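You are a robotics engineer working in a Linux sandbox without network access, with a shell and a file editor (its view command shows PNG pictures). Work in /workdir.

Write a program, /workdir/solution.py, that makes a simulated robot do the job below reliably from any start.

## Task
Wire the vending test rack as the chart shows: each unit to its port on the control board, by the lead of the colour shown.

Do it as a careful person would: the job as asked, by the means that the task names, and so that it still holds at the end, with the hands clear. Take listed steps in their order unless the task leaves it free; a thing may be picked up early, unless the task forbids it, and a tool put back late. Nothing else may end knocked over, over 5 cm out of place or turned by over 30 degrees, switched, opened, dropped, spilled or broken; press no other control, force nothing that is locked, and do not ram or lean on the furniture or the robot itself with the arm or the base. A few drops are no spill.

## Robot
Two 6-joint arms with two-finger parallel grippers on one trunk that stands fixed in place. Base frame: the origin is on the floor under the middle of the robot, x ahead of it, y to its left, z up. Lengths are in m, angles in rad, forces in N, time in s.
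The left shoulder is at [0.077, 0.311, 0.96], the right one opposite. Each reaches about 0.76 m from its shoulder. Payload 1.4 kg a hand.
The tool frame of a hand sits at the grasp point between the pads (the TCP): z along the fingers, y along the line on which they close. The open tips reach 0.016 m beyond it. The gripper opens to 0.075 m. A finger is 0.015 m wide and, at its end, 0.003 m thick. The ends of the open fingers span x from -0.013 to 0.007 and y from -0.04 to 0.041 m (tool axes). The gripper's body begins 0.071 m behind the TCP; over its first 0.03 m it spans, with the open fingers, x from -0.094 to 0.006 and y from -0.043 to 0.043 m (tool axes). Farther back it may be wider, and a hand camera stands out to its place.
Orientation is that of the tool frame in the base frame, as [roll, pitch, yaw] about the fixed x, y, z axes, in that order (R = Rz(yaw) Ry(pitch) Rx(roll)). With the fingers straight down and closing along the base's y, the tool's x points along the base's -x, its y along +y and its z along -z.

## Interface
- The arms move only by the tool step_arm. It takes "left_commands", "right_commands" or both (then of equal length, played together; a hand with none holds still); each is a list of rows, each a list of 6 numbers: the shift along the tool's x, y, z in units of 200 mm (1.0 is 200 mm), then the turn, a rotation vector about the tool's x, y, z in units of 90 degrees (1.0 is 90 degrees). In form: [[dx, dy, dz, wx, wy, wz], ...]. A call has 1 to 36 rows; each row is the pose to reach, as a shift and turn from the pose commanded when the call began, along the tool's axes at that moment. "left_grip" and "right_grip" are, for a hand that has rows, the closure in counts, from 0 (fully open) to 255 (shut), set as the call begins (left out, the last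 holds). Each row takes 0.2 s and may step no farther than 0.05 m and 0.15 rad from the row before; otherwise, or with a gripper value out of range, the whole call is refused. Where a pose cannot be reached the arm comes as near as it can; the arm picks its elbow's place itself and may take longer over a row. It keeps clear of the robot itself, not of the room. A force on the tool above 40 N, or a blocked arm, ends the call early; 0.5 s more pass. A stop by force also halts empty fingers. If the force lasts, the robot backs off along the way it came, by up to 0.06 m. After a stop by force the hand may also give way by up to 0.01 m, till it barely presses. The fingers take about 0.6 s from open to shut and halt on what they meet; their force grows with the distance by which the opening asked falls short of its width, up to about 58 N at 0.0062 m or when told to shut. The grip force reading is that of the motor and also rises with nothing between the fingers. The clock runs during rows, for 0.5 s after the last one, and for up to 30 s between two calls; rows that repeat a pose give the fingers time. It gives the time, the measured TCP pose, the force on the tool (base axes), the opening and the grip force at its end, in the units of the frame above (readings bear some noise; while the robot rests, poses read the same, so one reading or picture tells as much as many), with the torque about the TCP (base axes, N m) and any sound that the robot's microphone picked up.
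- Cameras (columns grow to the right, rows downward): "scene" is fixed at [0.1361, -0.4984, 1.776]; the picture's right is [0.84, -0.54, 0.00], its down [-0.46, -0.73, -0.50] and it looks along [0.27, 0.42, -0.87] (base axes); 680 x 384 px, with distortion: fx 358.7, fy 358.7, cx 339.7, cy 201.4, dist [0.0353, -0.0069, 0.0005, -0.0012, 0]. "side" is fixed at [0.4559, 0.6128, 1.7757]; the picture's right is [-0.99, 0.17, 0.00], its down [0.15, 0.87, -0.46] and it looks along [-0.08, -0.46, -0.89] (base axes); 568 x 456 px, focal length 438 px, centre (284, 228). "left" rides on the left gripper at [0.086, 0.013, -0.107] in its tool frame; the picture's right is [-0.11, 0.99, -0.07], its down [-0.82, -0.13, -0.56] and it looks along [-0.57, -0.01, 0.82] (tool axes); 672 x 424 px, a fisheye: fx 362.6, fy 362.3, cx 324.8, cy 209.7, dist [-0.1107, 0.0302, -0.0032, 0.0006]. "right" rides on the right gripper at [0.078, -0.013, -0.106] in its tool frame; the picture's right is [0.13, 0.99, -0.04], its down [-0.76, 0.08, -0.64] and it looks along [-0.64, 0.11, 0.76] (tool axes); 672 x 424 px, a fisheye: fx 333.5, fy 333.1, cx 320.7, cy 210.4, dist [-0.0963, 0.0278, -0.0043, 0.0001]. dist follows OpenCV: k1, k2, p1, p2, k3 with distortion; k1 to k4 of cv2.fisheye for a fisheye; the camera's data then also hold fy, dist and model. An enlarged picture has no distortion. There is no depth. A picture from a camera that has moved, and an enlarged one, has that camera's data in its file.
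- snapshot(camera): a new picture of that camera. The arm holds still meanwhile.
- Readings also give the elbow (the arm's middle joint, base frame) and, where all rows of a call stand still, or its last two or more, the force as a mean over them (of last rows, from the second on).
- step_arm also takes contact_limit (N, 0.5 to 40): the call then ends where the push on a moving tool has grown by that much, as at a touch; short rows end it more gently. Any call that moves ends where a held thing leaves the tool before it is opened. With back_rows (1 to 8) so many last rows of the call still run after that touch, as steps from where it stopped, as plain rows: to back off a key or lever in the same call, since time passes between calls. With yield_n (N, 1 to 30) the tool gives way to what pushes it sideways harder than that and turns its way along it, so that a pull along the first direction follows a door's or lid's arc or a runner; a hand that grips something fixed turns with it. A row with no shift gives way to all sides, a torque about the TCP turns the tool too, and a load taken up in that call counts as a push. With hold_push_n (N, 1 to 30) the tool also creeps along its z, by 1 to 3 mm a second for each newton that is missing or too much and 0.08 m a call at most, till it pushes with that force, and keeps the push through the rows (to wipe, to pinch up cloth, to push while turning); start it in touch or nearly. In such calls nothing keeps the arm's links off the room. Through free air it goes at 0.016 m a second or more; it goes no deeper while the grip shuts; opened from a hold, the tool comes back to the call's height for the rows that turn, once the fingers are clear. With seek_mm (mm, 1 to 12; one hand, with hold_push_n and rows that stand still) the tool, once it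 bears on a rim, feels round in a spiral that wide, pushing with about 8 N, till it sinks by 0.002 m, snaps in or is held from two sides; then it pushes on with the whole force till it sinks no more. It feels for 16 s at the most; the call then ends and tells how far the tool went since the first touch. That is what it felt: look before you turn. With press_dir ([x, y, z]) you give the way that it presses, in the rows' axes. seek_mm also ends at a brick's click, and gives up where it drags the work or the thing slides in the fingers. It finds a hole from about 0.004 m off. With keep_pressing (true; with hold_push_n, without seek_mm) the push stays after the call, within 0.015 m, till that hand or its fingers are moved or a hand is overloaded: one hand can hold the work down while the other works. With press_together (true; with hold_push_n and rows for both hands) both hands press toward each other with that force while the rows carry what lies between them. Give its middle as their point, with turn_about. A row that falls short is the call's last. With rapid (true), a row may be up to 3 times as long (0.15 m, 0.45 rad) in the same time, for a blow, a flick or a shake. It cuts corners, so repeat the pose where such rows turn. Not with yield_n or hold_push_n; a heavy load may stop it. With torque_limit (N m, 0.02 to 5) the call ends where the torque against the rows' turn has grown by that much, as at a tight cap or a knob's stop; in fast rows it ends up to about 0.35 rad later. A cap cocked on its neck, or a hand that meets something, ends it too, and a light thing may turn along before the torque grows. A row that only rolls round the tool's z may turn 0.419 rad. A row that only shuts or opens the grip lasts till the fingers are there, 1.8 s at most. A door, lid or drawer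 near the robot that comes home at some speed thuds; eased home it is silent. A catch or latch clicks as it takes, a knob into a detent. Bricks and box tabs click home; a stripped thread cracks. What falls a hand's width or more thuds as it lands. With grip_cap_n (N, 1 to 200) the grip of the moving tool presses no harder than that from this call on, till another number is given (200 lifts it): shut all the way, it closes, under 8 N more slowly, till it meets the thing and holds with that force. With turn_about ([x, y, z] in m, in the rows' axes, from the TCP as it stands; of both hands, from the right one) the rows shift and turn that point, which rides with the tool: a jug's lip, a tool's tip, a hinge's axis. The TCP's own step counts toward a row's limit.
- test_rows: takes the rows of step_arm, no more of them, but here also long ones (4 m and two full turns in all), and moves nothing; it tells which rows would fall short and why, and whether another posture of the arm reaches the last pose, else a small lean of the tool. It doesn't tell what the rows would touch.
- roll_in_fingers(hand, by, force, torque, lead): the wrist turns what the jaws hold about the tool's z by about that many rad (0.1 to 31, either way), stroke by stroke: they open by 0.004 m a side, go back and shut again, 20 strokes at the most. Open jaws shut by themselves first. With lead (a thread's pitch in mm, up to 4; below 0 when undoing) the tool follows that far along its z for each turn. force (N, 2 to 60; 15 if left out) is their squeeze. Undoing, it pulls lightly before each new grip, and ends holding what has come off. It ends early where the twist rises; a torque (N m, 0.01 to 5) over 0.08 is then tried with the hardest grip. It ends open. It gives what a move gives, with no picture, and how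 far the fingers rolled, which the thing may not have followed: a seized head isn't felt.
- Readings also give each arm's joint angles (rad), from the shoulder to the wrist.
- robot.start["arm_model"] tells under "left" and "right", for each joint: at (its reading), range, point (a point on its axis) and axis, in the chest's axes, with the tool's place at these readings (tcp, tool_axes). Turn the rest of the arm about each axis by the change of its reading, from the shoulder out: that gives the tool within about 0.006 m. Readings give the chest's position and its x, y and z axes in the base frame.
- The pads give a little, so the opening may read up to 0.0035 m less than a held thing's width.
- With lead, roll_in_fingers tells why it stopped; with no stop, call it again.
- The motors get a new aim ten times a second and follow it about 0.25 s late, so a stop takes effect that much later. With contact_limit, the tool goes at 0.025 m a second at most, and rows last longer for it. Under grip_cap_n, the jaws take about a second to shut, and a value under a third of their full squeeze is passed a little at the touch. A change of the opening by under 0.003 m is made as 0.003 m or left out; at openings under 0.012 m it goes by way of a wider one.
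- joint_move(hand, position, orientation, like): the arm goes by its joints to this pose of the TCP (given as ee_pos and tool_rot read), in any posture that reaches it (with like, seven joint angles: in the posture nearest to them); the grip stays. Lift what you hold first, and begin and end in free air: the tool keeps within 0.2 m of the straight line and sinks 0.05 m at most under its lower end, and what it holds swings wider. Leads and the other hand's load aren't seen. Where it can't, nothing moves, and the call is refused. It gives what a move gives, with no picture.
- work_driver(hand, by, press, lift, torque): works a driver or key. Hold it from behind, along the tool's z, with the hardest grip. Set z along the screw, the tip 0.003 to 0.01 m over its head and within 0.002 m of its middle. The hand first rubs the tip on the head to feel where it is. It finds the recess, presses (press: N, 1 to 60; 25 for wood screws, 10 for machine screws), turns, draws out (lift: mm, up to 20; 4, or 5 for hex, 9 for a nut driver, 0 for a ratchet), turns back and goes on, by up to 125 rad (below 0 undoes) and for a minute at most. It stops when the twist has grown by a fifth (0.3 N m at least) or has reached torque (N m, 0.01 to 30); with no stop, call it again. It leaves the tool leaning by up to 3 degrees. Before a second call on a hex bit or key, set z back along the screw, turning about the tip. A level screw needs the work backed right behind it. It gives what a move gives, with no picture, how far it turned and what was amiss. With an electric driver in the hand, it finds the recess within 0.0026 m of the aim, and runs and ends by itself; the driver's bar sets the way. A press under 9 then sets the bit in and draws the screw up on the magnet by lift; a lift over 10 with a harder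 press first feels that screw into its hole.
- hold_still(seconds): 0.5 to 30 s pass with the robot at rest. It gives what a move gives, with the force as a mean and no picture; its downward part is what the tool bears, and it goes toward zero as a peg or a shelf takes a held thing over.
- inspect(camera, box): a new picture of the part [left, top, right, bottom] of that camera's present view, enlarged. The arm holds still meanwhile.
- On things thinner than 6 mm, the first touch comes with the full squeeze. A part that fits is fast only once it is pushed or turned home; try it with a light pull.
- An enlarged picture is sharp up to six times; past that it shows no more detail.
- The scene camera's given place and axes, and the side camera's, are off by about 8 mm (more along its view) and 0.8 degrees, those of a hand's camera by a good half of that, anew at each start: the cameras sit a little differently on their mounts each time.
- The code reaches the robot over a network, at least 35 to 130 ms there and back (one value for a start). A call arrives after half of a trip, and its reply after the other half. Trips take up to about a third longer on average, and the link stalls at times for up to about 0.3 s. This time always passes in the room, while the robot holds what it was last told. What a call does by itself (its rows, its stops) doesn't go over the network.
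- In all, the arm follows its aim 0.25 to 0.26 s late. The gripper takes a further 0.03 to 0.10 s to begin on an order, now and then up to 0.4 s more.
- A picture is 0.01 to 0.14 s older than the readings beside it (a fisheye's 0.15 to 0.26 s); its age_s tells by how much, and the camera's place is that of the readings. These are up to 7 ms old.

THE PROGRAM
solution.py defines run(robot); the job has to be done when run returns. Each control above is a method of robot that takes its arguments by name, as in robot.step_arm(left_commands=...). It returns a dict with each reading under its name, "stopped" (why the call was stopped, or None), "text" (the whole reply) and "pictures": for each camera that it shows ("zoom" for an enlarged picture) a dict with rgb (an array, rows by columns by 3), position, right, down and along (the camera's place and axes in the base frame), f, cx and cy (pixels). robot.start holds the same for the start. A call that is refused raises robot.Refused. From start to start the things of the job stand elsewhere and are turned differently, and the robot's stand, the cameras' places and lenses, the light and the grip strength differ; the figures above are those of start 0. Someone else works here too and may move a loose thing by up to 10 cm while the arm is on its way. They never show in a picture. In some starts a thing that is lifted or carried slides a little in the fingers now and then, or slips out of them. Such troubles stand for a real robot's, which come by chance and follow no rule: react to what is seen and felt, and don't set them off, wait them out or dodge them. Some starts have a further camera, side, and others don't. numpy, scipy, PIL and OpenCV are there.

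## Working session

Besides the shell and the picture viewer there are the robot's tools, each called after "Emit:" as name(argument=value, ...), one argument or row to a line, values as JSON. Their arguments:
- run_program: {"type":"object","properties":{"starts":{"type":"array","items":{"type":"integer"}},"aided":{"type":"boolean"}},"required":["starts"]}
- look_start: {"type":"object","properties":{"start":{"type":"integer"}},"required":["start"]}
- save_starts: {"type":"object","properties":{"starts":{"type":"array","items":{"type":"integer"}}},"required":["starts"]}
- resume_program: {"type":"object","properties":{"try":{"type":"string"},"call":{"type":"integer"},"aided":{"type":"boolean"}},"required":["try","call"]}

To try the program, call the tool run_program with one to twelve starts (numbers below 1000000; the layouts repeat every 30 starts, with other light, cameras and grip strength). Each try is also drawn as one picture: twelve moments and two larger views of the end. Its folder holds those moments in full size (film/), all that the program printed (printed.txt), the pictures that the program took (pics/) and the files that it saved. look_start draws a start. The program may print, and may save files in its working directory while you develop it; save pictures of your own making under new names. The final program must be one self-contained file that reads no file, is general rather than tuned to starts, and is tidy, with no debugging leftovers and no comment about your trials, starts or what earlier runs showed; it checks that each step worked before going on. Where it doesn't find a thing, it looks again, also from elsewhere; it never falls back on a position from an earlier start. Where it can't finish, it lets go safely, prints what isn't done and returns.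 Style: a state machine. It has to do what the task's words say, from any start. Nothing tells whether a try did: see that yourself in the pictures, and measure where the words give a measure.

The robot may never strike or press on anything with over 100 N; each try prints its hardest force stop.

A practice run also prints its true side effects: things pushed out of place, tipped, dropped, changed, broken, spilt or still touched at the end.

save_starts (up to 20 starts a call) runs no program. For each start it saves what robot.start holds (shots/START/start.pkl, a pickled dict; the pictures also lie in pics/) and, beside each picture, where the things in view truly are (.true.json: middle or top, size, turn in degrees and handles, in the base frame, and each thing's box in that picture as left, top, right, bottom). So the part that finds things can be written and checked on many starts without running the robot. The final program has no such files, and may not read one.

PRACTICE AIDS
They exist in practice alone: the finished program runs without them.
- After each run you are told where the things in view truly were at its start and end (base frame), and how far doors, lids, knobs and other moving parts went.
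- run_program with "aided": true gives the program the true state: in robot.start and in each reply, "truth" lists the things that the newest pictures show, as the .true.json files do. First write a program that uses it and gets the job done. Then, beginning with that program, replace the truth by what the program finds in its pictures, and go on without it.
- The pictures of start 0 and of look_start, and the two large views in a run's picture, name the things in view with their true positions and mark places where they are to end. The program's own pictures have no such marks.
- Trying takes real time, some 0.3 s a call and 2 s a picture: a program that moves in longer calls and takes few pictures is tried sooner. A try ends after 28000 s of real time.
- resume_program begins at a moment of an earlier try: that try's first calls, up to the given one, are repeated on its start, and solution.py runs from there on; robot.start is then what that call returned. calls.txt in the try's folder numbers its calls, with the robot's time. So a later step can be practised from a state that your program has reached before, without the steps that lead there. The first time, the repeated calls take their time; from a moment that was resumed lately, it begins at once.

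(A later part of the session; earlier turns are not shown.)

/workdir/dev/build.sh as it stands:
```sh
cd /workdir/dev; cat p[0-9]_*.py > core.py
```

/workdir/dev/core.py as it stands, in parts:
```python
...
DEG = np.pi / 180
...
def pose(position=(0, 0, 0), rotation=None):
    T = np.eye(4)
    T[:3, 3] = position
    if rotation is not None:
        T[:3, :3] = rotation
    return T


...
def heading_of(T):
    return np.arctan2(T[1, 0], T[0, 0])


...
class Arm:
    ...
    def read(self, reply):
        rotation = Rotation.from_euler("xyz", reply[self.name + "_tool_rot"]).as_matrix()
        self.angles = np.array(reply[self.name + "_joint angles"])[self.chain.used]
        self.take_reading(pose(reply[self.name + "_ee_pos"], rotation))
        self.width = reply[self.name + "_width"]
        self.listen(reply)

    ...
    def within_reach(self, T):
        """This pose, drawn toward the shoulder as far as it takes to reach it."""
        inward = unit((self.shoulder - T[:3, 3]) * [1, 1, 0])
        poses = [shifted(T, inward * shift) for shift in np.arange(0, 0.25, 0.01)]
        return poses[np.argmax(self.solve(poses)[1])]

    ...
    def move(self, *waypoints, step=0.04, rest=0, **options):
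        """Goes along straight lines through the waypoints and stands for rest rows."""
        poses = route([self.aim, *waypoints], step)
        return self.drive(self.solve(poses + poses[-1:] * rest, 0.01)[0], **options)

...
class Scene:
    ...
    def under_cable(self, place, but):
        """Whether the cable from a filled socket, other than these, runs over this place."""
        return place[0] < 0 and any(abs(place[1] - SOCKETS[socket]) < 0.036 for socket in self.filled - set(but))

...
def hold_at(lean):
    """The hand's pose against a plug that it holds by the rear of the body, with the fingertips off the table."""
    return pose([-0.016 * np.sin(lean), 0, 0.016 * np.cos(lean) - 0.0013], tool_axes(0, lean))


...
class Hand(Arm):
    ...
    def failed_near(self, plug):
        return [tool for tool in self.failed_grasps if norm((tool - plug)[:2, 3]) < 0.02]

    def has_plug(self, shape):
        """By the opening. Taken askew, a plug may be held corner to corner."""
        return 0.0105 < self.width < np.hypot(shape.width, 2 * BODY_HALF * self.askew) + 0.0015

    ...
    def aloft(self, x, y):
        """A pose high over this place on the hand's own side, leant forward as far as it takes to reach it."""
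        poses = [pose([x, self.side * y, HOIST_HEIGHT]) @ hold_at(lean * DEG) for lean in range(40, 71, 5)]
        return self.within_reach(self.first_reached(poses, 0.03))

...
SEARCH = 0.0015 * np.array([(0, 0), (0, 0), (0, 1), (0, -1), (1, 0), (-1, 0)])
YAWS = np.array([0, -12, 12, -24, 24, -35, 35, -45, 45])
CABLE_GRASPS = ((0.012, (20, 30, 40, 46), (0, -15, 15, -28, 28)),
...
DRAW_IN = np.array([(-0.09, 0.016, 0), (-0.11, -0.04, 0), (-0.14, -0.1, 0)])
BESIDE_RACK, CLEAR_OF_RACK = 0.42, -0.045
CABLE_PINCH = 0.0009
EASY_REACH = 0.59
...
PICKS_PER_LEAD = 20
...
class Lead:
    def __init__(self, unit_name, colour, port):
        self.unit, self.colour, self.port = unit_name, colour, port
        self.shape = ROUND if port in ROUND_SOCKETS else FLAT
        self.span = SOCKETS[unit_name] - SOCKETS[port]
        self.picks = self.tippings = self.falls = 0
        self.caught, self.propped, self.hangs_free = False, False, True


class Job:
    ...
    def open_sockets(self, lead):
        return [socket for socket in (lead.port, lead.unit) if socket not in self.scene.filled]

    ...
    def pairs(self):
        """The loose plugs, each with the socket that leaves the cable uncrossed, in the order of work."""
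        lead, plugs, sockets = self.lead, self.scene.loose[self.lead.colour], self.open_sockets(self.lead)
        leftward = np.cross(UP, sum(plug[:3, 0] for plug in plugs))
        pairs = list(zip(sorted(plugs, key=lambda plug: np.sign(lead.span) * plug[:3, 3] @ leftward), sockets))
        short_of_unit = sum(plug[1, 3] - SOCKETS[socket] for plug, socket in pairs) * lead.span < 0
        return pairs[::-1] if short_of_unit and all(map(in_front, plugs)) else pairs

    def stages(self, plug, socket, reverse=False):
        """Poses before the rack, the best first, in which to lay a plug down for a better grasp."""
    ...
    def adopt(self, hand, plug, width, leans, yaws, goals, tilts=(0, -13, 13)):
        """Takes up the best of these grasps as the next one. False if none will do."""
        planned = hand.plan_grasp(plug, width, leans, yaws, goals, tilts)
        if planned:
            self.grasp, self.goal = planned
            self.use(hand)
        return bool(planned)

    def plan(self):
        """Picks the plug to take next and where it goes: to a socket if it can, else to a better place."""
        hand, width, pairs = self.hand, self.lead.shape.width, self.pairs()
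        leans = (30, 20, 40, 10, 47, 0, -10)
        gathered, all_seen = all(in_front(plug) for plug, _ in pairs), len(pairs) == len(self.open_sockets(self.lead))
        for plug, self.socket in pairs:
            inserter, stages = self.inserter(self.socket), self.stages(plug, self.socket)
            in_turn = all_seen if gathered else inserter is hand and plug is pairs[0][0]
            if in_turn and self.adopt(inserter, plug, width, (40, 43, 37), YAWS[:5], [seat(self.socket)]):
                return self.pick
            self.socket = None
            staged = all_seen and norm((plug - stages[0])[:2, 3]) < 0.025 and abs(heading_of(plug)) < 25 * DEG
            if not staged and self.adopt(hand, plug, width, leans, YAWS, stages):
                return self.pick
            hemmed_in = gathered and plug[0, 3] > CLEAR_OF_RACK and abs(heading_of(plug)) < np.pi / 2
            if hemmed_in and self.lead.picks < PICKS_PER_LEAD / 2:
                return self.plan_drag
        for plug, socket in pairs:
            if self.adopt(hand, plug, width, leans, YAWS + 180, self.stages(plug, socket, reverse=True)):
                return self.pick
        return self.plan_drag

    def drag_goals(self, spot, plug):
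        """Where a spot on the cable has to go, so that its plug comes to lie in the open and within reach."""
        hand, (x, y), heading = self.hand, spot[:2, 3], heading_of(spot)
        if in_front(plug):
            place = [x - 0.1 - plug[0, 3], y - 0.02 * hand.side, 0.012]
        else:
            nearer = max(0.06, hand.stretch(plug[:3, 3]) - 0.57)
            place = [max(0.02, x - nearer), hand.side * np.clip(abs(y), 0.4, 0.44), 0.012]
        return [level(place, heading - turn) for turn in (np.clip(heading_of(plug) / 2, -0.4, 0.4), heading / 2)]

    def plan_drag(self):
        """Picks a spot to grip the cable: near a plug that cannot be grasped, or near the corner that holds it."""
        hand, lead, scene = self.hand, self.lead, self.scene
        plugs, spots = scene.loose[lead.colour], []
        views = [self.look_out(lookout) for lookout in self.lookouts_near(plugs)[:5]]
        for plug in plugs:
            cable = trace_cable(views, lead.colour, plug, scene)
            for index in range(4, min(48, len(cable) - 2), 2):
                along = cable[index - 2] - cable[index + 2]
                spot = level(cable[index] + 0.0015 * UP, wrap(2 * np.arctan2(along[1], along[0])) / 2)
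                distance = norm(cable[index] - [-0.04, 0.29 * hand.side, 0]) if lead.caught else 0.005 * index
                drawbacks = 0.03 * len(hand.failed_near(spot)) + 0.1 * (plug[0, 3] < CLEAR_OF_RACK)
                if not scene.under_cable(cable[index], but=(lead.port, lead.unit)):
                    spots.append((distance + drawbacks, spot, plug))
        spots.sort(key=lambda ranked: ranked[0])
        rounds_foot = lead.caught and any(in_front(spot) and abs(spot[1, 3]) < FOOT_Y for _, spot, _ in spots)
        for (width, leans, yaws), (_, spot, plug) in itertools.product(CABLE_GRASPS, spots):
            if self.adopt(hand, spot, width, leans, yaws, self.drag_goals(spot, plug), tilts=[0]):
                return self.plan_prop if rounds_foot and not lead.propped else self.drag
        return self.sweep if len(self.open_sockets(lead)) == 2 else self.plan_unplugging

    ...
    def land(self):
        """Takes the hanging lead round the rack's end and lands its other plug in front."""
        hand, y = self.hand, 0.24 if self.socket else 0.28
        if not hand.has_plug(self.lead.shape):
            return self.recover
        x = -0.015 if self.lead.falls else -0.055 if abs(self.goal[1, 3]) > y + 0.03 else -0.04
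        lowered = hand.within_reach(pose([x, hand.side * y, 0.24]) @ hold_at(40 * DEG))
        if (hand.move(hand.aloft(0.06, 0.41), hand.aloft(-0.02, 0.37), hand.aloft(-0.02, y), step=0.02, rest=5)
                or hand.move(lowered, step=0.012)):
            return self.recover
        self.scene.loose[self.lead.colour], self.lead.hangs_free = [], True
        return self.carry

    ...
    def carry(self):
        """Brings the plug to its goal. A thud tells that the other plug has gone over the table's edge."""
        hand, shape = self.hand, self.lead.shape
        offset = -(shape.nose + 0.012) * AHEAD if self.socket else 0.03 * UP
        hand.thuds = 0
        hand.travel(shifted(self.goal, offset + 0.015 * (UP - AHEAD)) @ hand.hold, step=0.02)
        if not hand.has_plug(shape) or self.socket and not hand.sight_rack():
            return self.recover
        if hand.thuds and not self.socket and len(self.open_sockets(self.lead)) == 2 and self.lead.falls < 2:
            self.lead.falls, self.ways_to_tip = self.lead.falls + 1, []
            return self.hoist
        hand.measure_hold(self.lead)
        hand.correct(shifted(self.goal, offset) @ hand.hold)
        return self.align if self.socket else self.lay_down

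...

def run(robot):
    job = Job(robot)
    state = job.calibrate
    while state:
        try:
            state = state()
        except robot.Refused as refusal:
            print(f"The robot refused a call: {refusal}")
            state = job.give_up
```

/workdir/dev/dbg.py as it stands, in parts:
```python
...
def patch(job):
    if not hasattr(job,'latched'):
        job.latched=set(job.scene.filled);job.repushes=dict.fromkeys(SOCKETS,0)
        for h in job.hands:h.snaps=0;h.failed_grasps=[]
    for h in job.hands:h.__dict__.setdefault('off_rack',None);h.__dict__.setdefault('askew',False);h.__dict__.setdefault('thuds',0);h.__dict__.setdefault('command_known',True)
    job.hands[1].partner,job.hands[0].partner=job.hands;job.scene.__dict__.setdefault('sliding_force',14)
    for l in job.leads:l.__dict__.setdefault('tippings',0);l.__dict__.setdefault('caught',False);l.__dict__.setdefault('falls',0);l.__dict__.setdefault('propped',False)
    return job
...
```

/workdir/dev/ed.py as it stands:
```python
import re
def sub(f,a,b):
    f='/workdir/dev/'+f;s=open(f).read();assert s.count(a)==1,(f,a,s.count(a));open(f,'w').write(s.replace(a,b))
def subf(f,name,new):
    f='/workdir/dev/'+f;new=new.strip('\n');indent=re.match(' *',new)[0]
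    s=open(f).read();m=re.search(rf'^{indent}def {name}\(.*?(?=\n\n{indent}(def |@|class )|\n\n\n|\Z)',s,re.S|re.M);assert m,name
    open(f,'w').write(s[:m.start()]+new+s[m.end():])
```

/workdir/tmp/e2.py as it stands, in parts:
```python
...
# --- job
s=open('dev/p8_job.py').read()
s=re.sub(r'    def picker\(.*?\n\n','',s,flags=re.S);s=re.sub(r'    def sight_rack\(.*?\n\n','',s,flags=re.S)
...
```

```bash
cd /workdir/dev
python3 - <<'E'
from ed import *
sub('p8_job.py','''            hemmed_in = gathered and plug[0, 3] > CLEAR_OF_RACK and abs(heading_of(plug)) < np.pi / 2
            if hemmed_in and self.lead.picks < PICKS_PER_LEAD / 2:
                return self.plan_drag
''','''            if gathered and hemmed_in(plug) and self.lead.relandings < 3:
                return self.plan_relanding
''')
sub('p8_job.py','''    def drag_goals(self, spot, plug):''','''    def plan_relanding(self):
        """A plug lies too close to the rack for the fingers. Lifted by its other end, it is landed farther off."""
        lead = self.lead
        lead.shift_landing(-0.035, 0.02)
        if len(self.open_sockets(lead)) == 1:
            return self.plan_unplugging
        for plug, socket in self.pairs()[::-1]:
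            if self.adopt(self.hand, plug, lead.shape.width, LEANS, YAWS, self.stages(plug, socket)):
                return self.pick
        return self.plan_drag

    def drag_goals(self, spot, plug):''')
sub('p8_job.py','''        leans = (30, 20, 40, 10, 47, 0, -10)
''','')
sub('p8_job.py','width, leans, YAWS, stages)','width, LEANS, YAWS, stages)')
sub('p8_job.py','width, leans, YAWS + 180','width, LEANS, YAWS + 180')
sub('p8_job.py','YAWS = np.array([0','LEANS = (30, 20, 40, 10, 47, 0, -10)\nYAWS = np.array([0')
sub('p8_job.py','''                drawbacks = 0.03 * len(hand.failed_near(spot)) + 0.1 * (plug[0, 3] < CLEAR_OF_RACK)
                if not scene.under_cable(cable[index], but=(lead.port, lead.unit)):
                    spots.append((distance + drawbacks, spot, plug))
''','''                if not scene.under_cable(cable[index], but=(lead.port, lead.unit)):
                    spots.append((distance + 0.03 * len(hand.failed_near(spot)), spot, plug))
''')
sub('p8_job.py','BESIDE_RACK, CLEAR_OF_RACK = 0.42, -0.045\n','BESIDE_RACK = 0.42\n')
sub('p8_job.py','''        self.picks = self.tippings = self.falls = 0
        self.caught, self.propped, self.hangs_free = False, False, True
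''','''        self.picks = self.tippings = self.relandings = 0
        self.caught, self.propped, self.hangs_free = False, False, True
        self.landing = np.array([-0.02, 0.24])

    def shift_landing(self, ahead, outward):
        """Asks for the lead to be hoisted again, and to be landed this far from where it was last time."""
        self.landing = np.clip(self.landing + [ahead, outward], [-0.075, 0.24], [0.005, 0.28])
        self.relandings, self.hangs_free = self.relandings + 1, False
''')
sub('p8_job.py','''        hand, y = self.hand, 0.24 if self.socket else 0.28
        if not hand.has_plug(self.lead.shape):
            return self.recover
        x = -0.015 if self.lead.falls else -0.055 if abs(self.goal[1, 3]) > y + 0.03 else -0.04
        lowered = hand.within_reach(pose([x, hand.side * y, 0.24]) @ hold_at(40 * DEG))
        if (hand.move(hand.aloft(0.06, 0.41), hand.aloft(-0.02, 0.37), hand.aloft(-0.02, y), step=0.02, rest=5)
''','''        hand, (x, y) = self.hand, self.lead.landing + [0, 0 if self.socket else 0.04]
        if not hand.has_plug(self.lead.shape):
            return self.recover
        back = 0.035 if abs(self.goal[1, 3]) > 0.31 else 0.02
        lowered = hand.within_reach(pose([x - back, hand.side * y, 0.24]) @ hold_at(40 * DEG))
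        if (hand.move(hand.aloft(0.06, 0.41), hand.aloft(min(x, -0.02), 0.37), hand.aloft(x, y), step=0.02, rest=5)
''')
sub('p8_job.py','''len(self.open_sockets(self.lead)) == 2 and self.lead.falls < 2:
            self.lead.falls, self.ways_to_tip = self.lead.falls + 1, []
''','''len(self.open_sockets(self.lead)) == 2 and self.lead.relandings < 3:
            self.lead.shift_landing(0.025, 0)
            self.ways_to_tip = []
''')
sub('p8_job.py','''def run(robot):''','''def hemmed_in(plug):
    return plug[0, 3] > -0.05 and abs(heading_of(plug)) < np.pi / 2


def run(robot):''')
s=open('dbg.py').read()
s=s.replace("l.__dict__.setdefault('falls',0);","l.__dict__.setdefault('relandings',0);l.__dict__.setdefault('landing',np.array([-0.02,0.24]));")
open('dbg.py','w').write(s)
E
sh build.sh; awk 'length>120' core.py; python3 -c "import dbg"; grep -n "falls" core.py
```

```text
146:    """Where the image falls (a coloured one: changes) most along each normal: offsets and step heights."""
```

Emit:
resume_program(
  try="069_start366",
  call=585,
  aided=true,
)

```text
start 366: the program ran to its end; ended at 702 s after 1 calls; force stops 0; side effects: vr red lead a on the floor; vr red lead b on the floor; vr rack was pushed out of place; vr rack is still touched; vr white lead is still touched; picture: runs/071_start366/film.png
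truly, at the start (base frame, m): yellow lead middle [0.66, 0.441, 0.742]; yellow plug middle [0.768, 0.442, 0.747], turned -109.0 degrees; yellow plug middle [0.745, 0.375, 0.747], turned -109.0 degrees; blue lead middle [0.393, 0.116, 0.743]; blue plug middle [0.471, 0.156, 0.747], turned -86.0 degrees; blue plug middle [0.476, 0.087, 0.747], turned -86.0 degrees; green lead middle [0.388, -0.105, 0.743]; green plug middle [0.472, -0.077, 0.747], turned -94.0 degrees; green plug middle [0.467, -0.147, 0.747], turned -94.0 degrees; white lead middle [0.563, -0.254, 0.742]; white plug middle [0.653, -0.323, 0.747], turned -109.0 degrees; red lead middle [0.577, -0.366, 0.742]; red plug middle [0.693, -0.399, 0.747], turned -123.0 degrees; red plug middle [0.656, -0.458, 0.747], turned -123.0 degrees
truly, at the end (base frame, m): yellow lead middle [0.42, 0.199, 0.748]; yellow plug middle [0.506, 0.297, 0.776], turned -88.0 degrees; yellow plug middle [0.505, 0.098, 0.776], turned -93.0 degrees; blue lead middle [0.429, 0.173, 0.752]; blue plug middle [0.506, 0.208, 0.776], turned -90.0 degrees; blue plug middle [0.505, 0.137, 0.776], turned -90.0 degrees; green lead middle [0.428, -0.061, 0.75]; green plug middle [0.505, -0.026, 0.776], turned -90.0 degrees; green plug middle [0.505, -0.096, 0.776], turned -90.0 degrees; white lead middle [0.627, -0.46, 0.756]; white plug middle [0.649, -0.425, 0.751], turned 5.0 degrees; red lead middle [0.547, -0.459, 0.673]; red plug middle [0.7, -0.419, 0.747], turned 114.0 degrees; red plug middle [0.485, -0.436, 0.493], turned -159.0 degrees; vending test rack middle [0.558, 0.031, 0.813], turned -90.0 degrees; wiring chart middle [0.75, 0.034, 0.873], turned -90.0 degrees
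```

```bash
cd /workdir && ls dev && grep -n "def unprop" -A60 dev/core.py | head -120
```

```text
__pycache__
build.sh
core.py
core_056.py
core_069.py
dbg.py
ed.py
exp.py
exp10.py
exp2.py
exp3.py
exp4.py
exp5.py
exp6.py
exp7.py
exp8.py
exp9.py
fallback_038.py
fallback_058.py
harness.py
lib0.py
old_core.py
p1_geom.py
p2_rack.py
p3_chart.py
p4_plug.py
p5_arm.py
p6_scene.py
p7_hand.py
p8_job.py
stub_full.py
surv.py
v0.py
1576:    def unprop(self):
1577-        """Draws the cable past the front foot and then, with the rack tipped off its prop, the whole lead out."""
1578-        hand = self.hand
1579-        near, far = (hand.within_reach(pose([0.07, y * hand.side, z], hand.aim[:3, :3]))
1580-                     for y, z in ((0.43, hand.aim[2, 3]), (0.55, 0.03)))
1581-        hand.pull(near)
1582-        hand.partner.tip_rack(-1, LONG_STROKE)
1583-        hand.pull(far)
1584-        hand.partner.lower_rack()
1585-        return self.set_aside
1586-
1587-    def set_aside(self):
1588-        self.hand.pull(self.hand.within_reach(self.goal @ self.grasp.hold))
1589-        self.hand.let_go(0.05 * UP)
1590-        return self.choose_lead
1591-
1592-    def pick(self):
1593-        """Comes down on the plug in stages, looking where it lies each time, and grips it."""
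1594-        hand, lead, grasp = self.hand, self.lead, self.grasp
1595-        rest = [plug for plug in self.scene.loose[lead.colour] if plug is not grasp.plug]
1596-        hand.travel(shifted(grasp.tool(), 0.045 * UP), width=grasp.opening)
1597-        for height, reach, within in ((0.018, 0.015, 0.01), (0, 0.006, 0.0022)):
1598-            plug, sureness = hand.confirm(lead, grasp.plug, reach)
1599-            if sureness > LIKELY and plug[:3, 0] @ grasp.plug[:3, 0] < 0:
1600-                self.scene.loose[lead.colour] = rest + [plug]
1601-                lead.picks += 1
1602-                return self.plan if sureness > SURE and lead.picks < PICKS_PER_LEAD else self.withdraw
1603-            if sureness > (LIKELY if norm((plug - grasp.plug)[:2, 3]) < reach / 2 else SURE + 0.05):
1604-                hand.refit(grasp, plug)
1605-            elif height and not hand.failed_near(grasp.plug):
1606-                return self.withdraw
1607-            if height and not hand.solve([grasp.tool()], 0)[1][0]:
1608-                return self.plan_drag
1609-            if not hand.settle(shifted(grasp.tool(), height * UP), within):
1610-                return self.withdraw
1611-        hand.grip(0)
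1612-        hand.hold, hand.askew = grasp.hold, abs(grasp.twist[1, 0]) > 0.5
1613-        if not hand.has_plug(lead.shape):
1614-            return self.withdraw
1615-        hand.lift_plug(lead.shape)
1616-        if not hand.has_plug(lead.shape):
1617-            return self.withdraw
1618-        self.scene.loose[lead.colour] = rest
1619-        if lead.caught:
1620-            return self.prop
1621-        is_outer = any(hand.side * (grasp.plug - other)[1, 3] > 0 for other in rest)
1622-        self.misses = self.drift = 0
1623-        self.ways_to_tip = [-1] if is_outer and not lead.tippings else [-1, 1, -1]
1624-        in_the_open = in_front(grasp.plug) and lead.hangs_free
1625-        return self.carry if in_the_open or len(self.open_sockets(lead)) == 1 else self.hoist
1626-
1627-    def withdraw(self):
1628-        """Gives up a grasp, so that another is tried next."""
1629-        self.hand.failed_grasps.append(self.grasp.tool())
1630-        self.hand.let_go(0.05 * UP)
1631-        return self.choose_lead
1632-
1633-    def hoist(self):
1634-        """Lifts the lead till it hangs free."""
1635-        hand, side = self.hand, self.hand.side
1636-        x, y = hand.held[:2, 3] * [1, side]
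```

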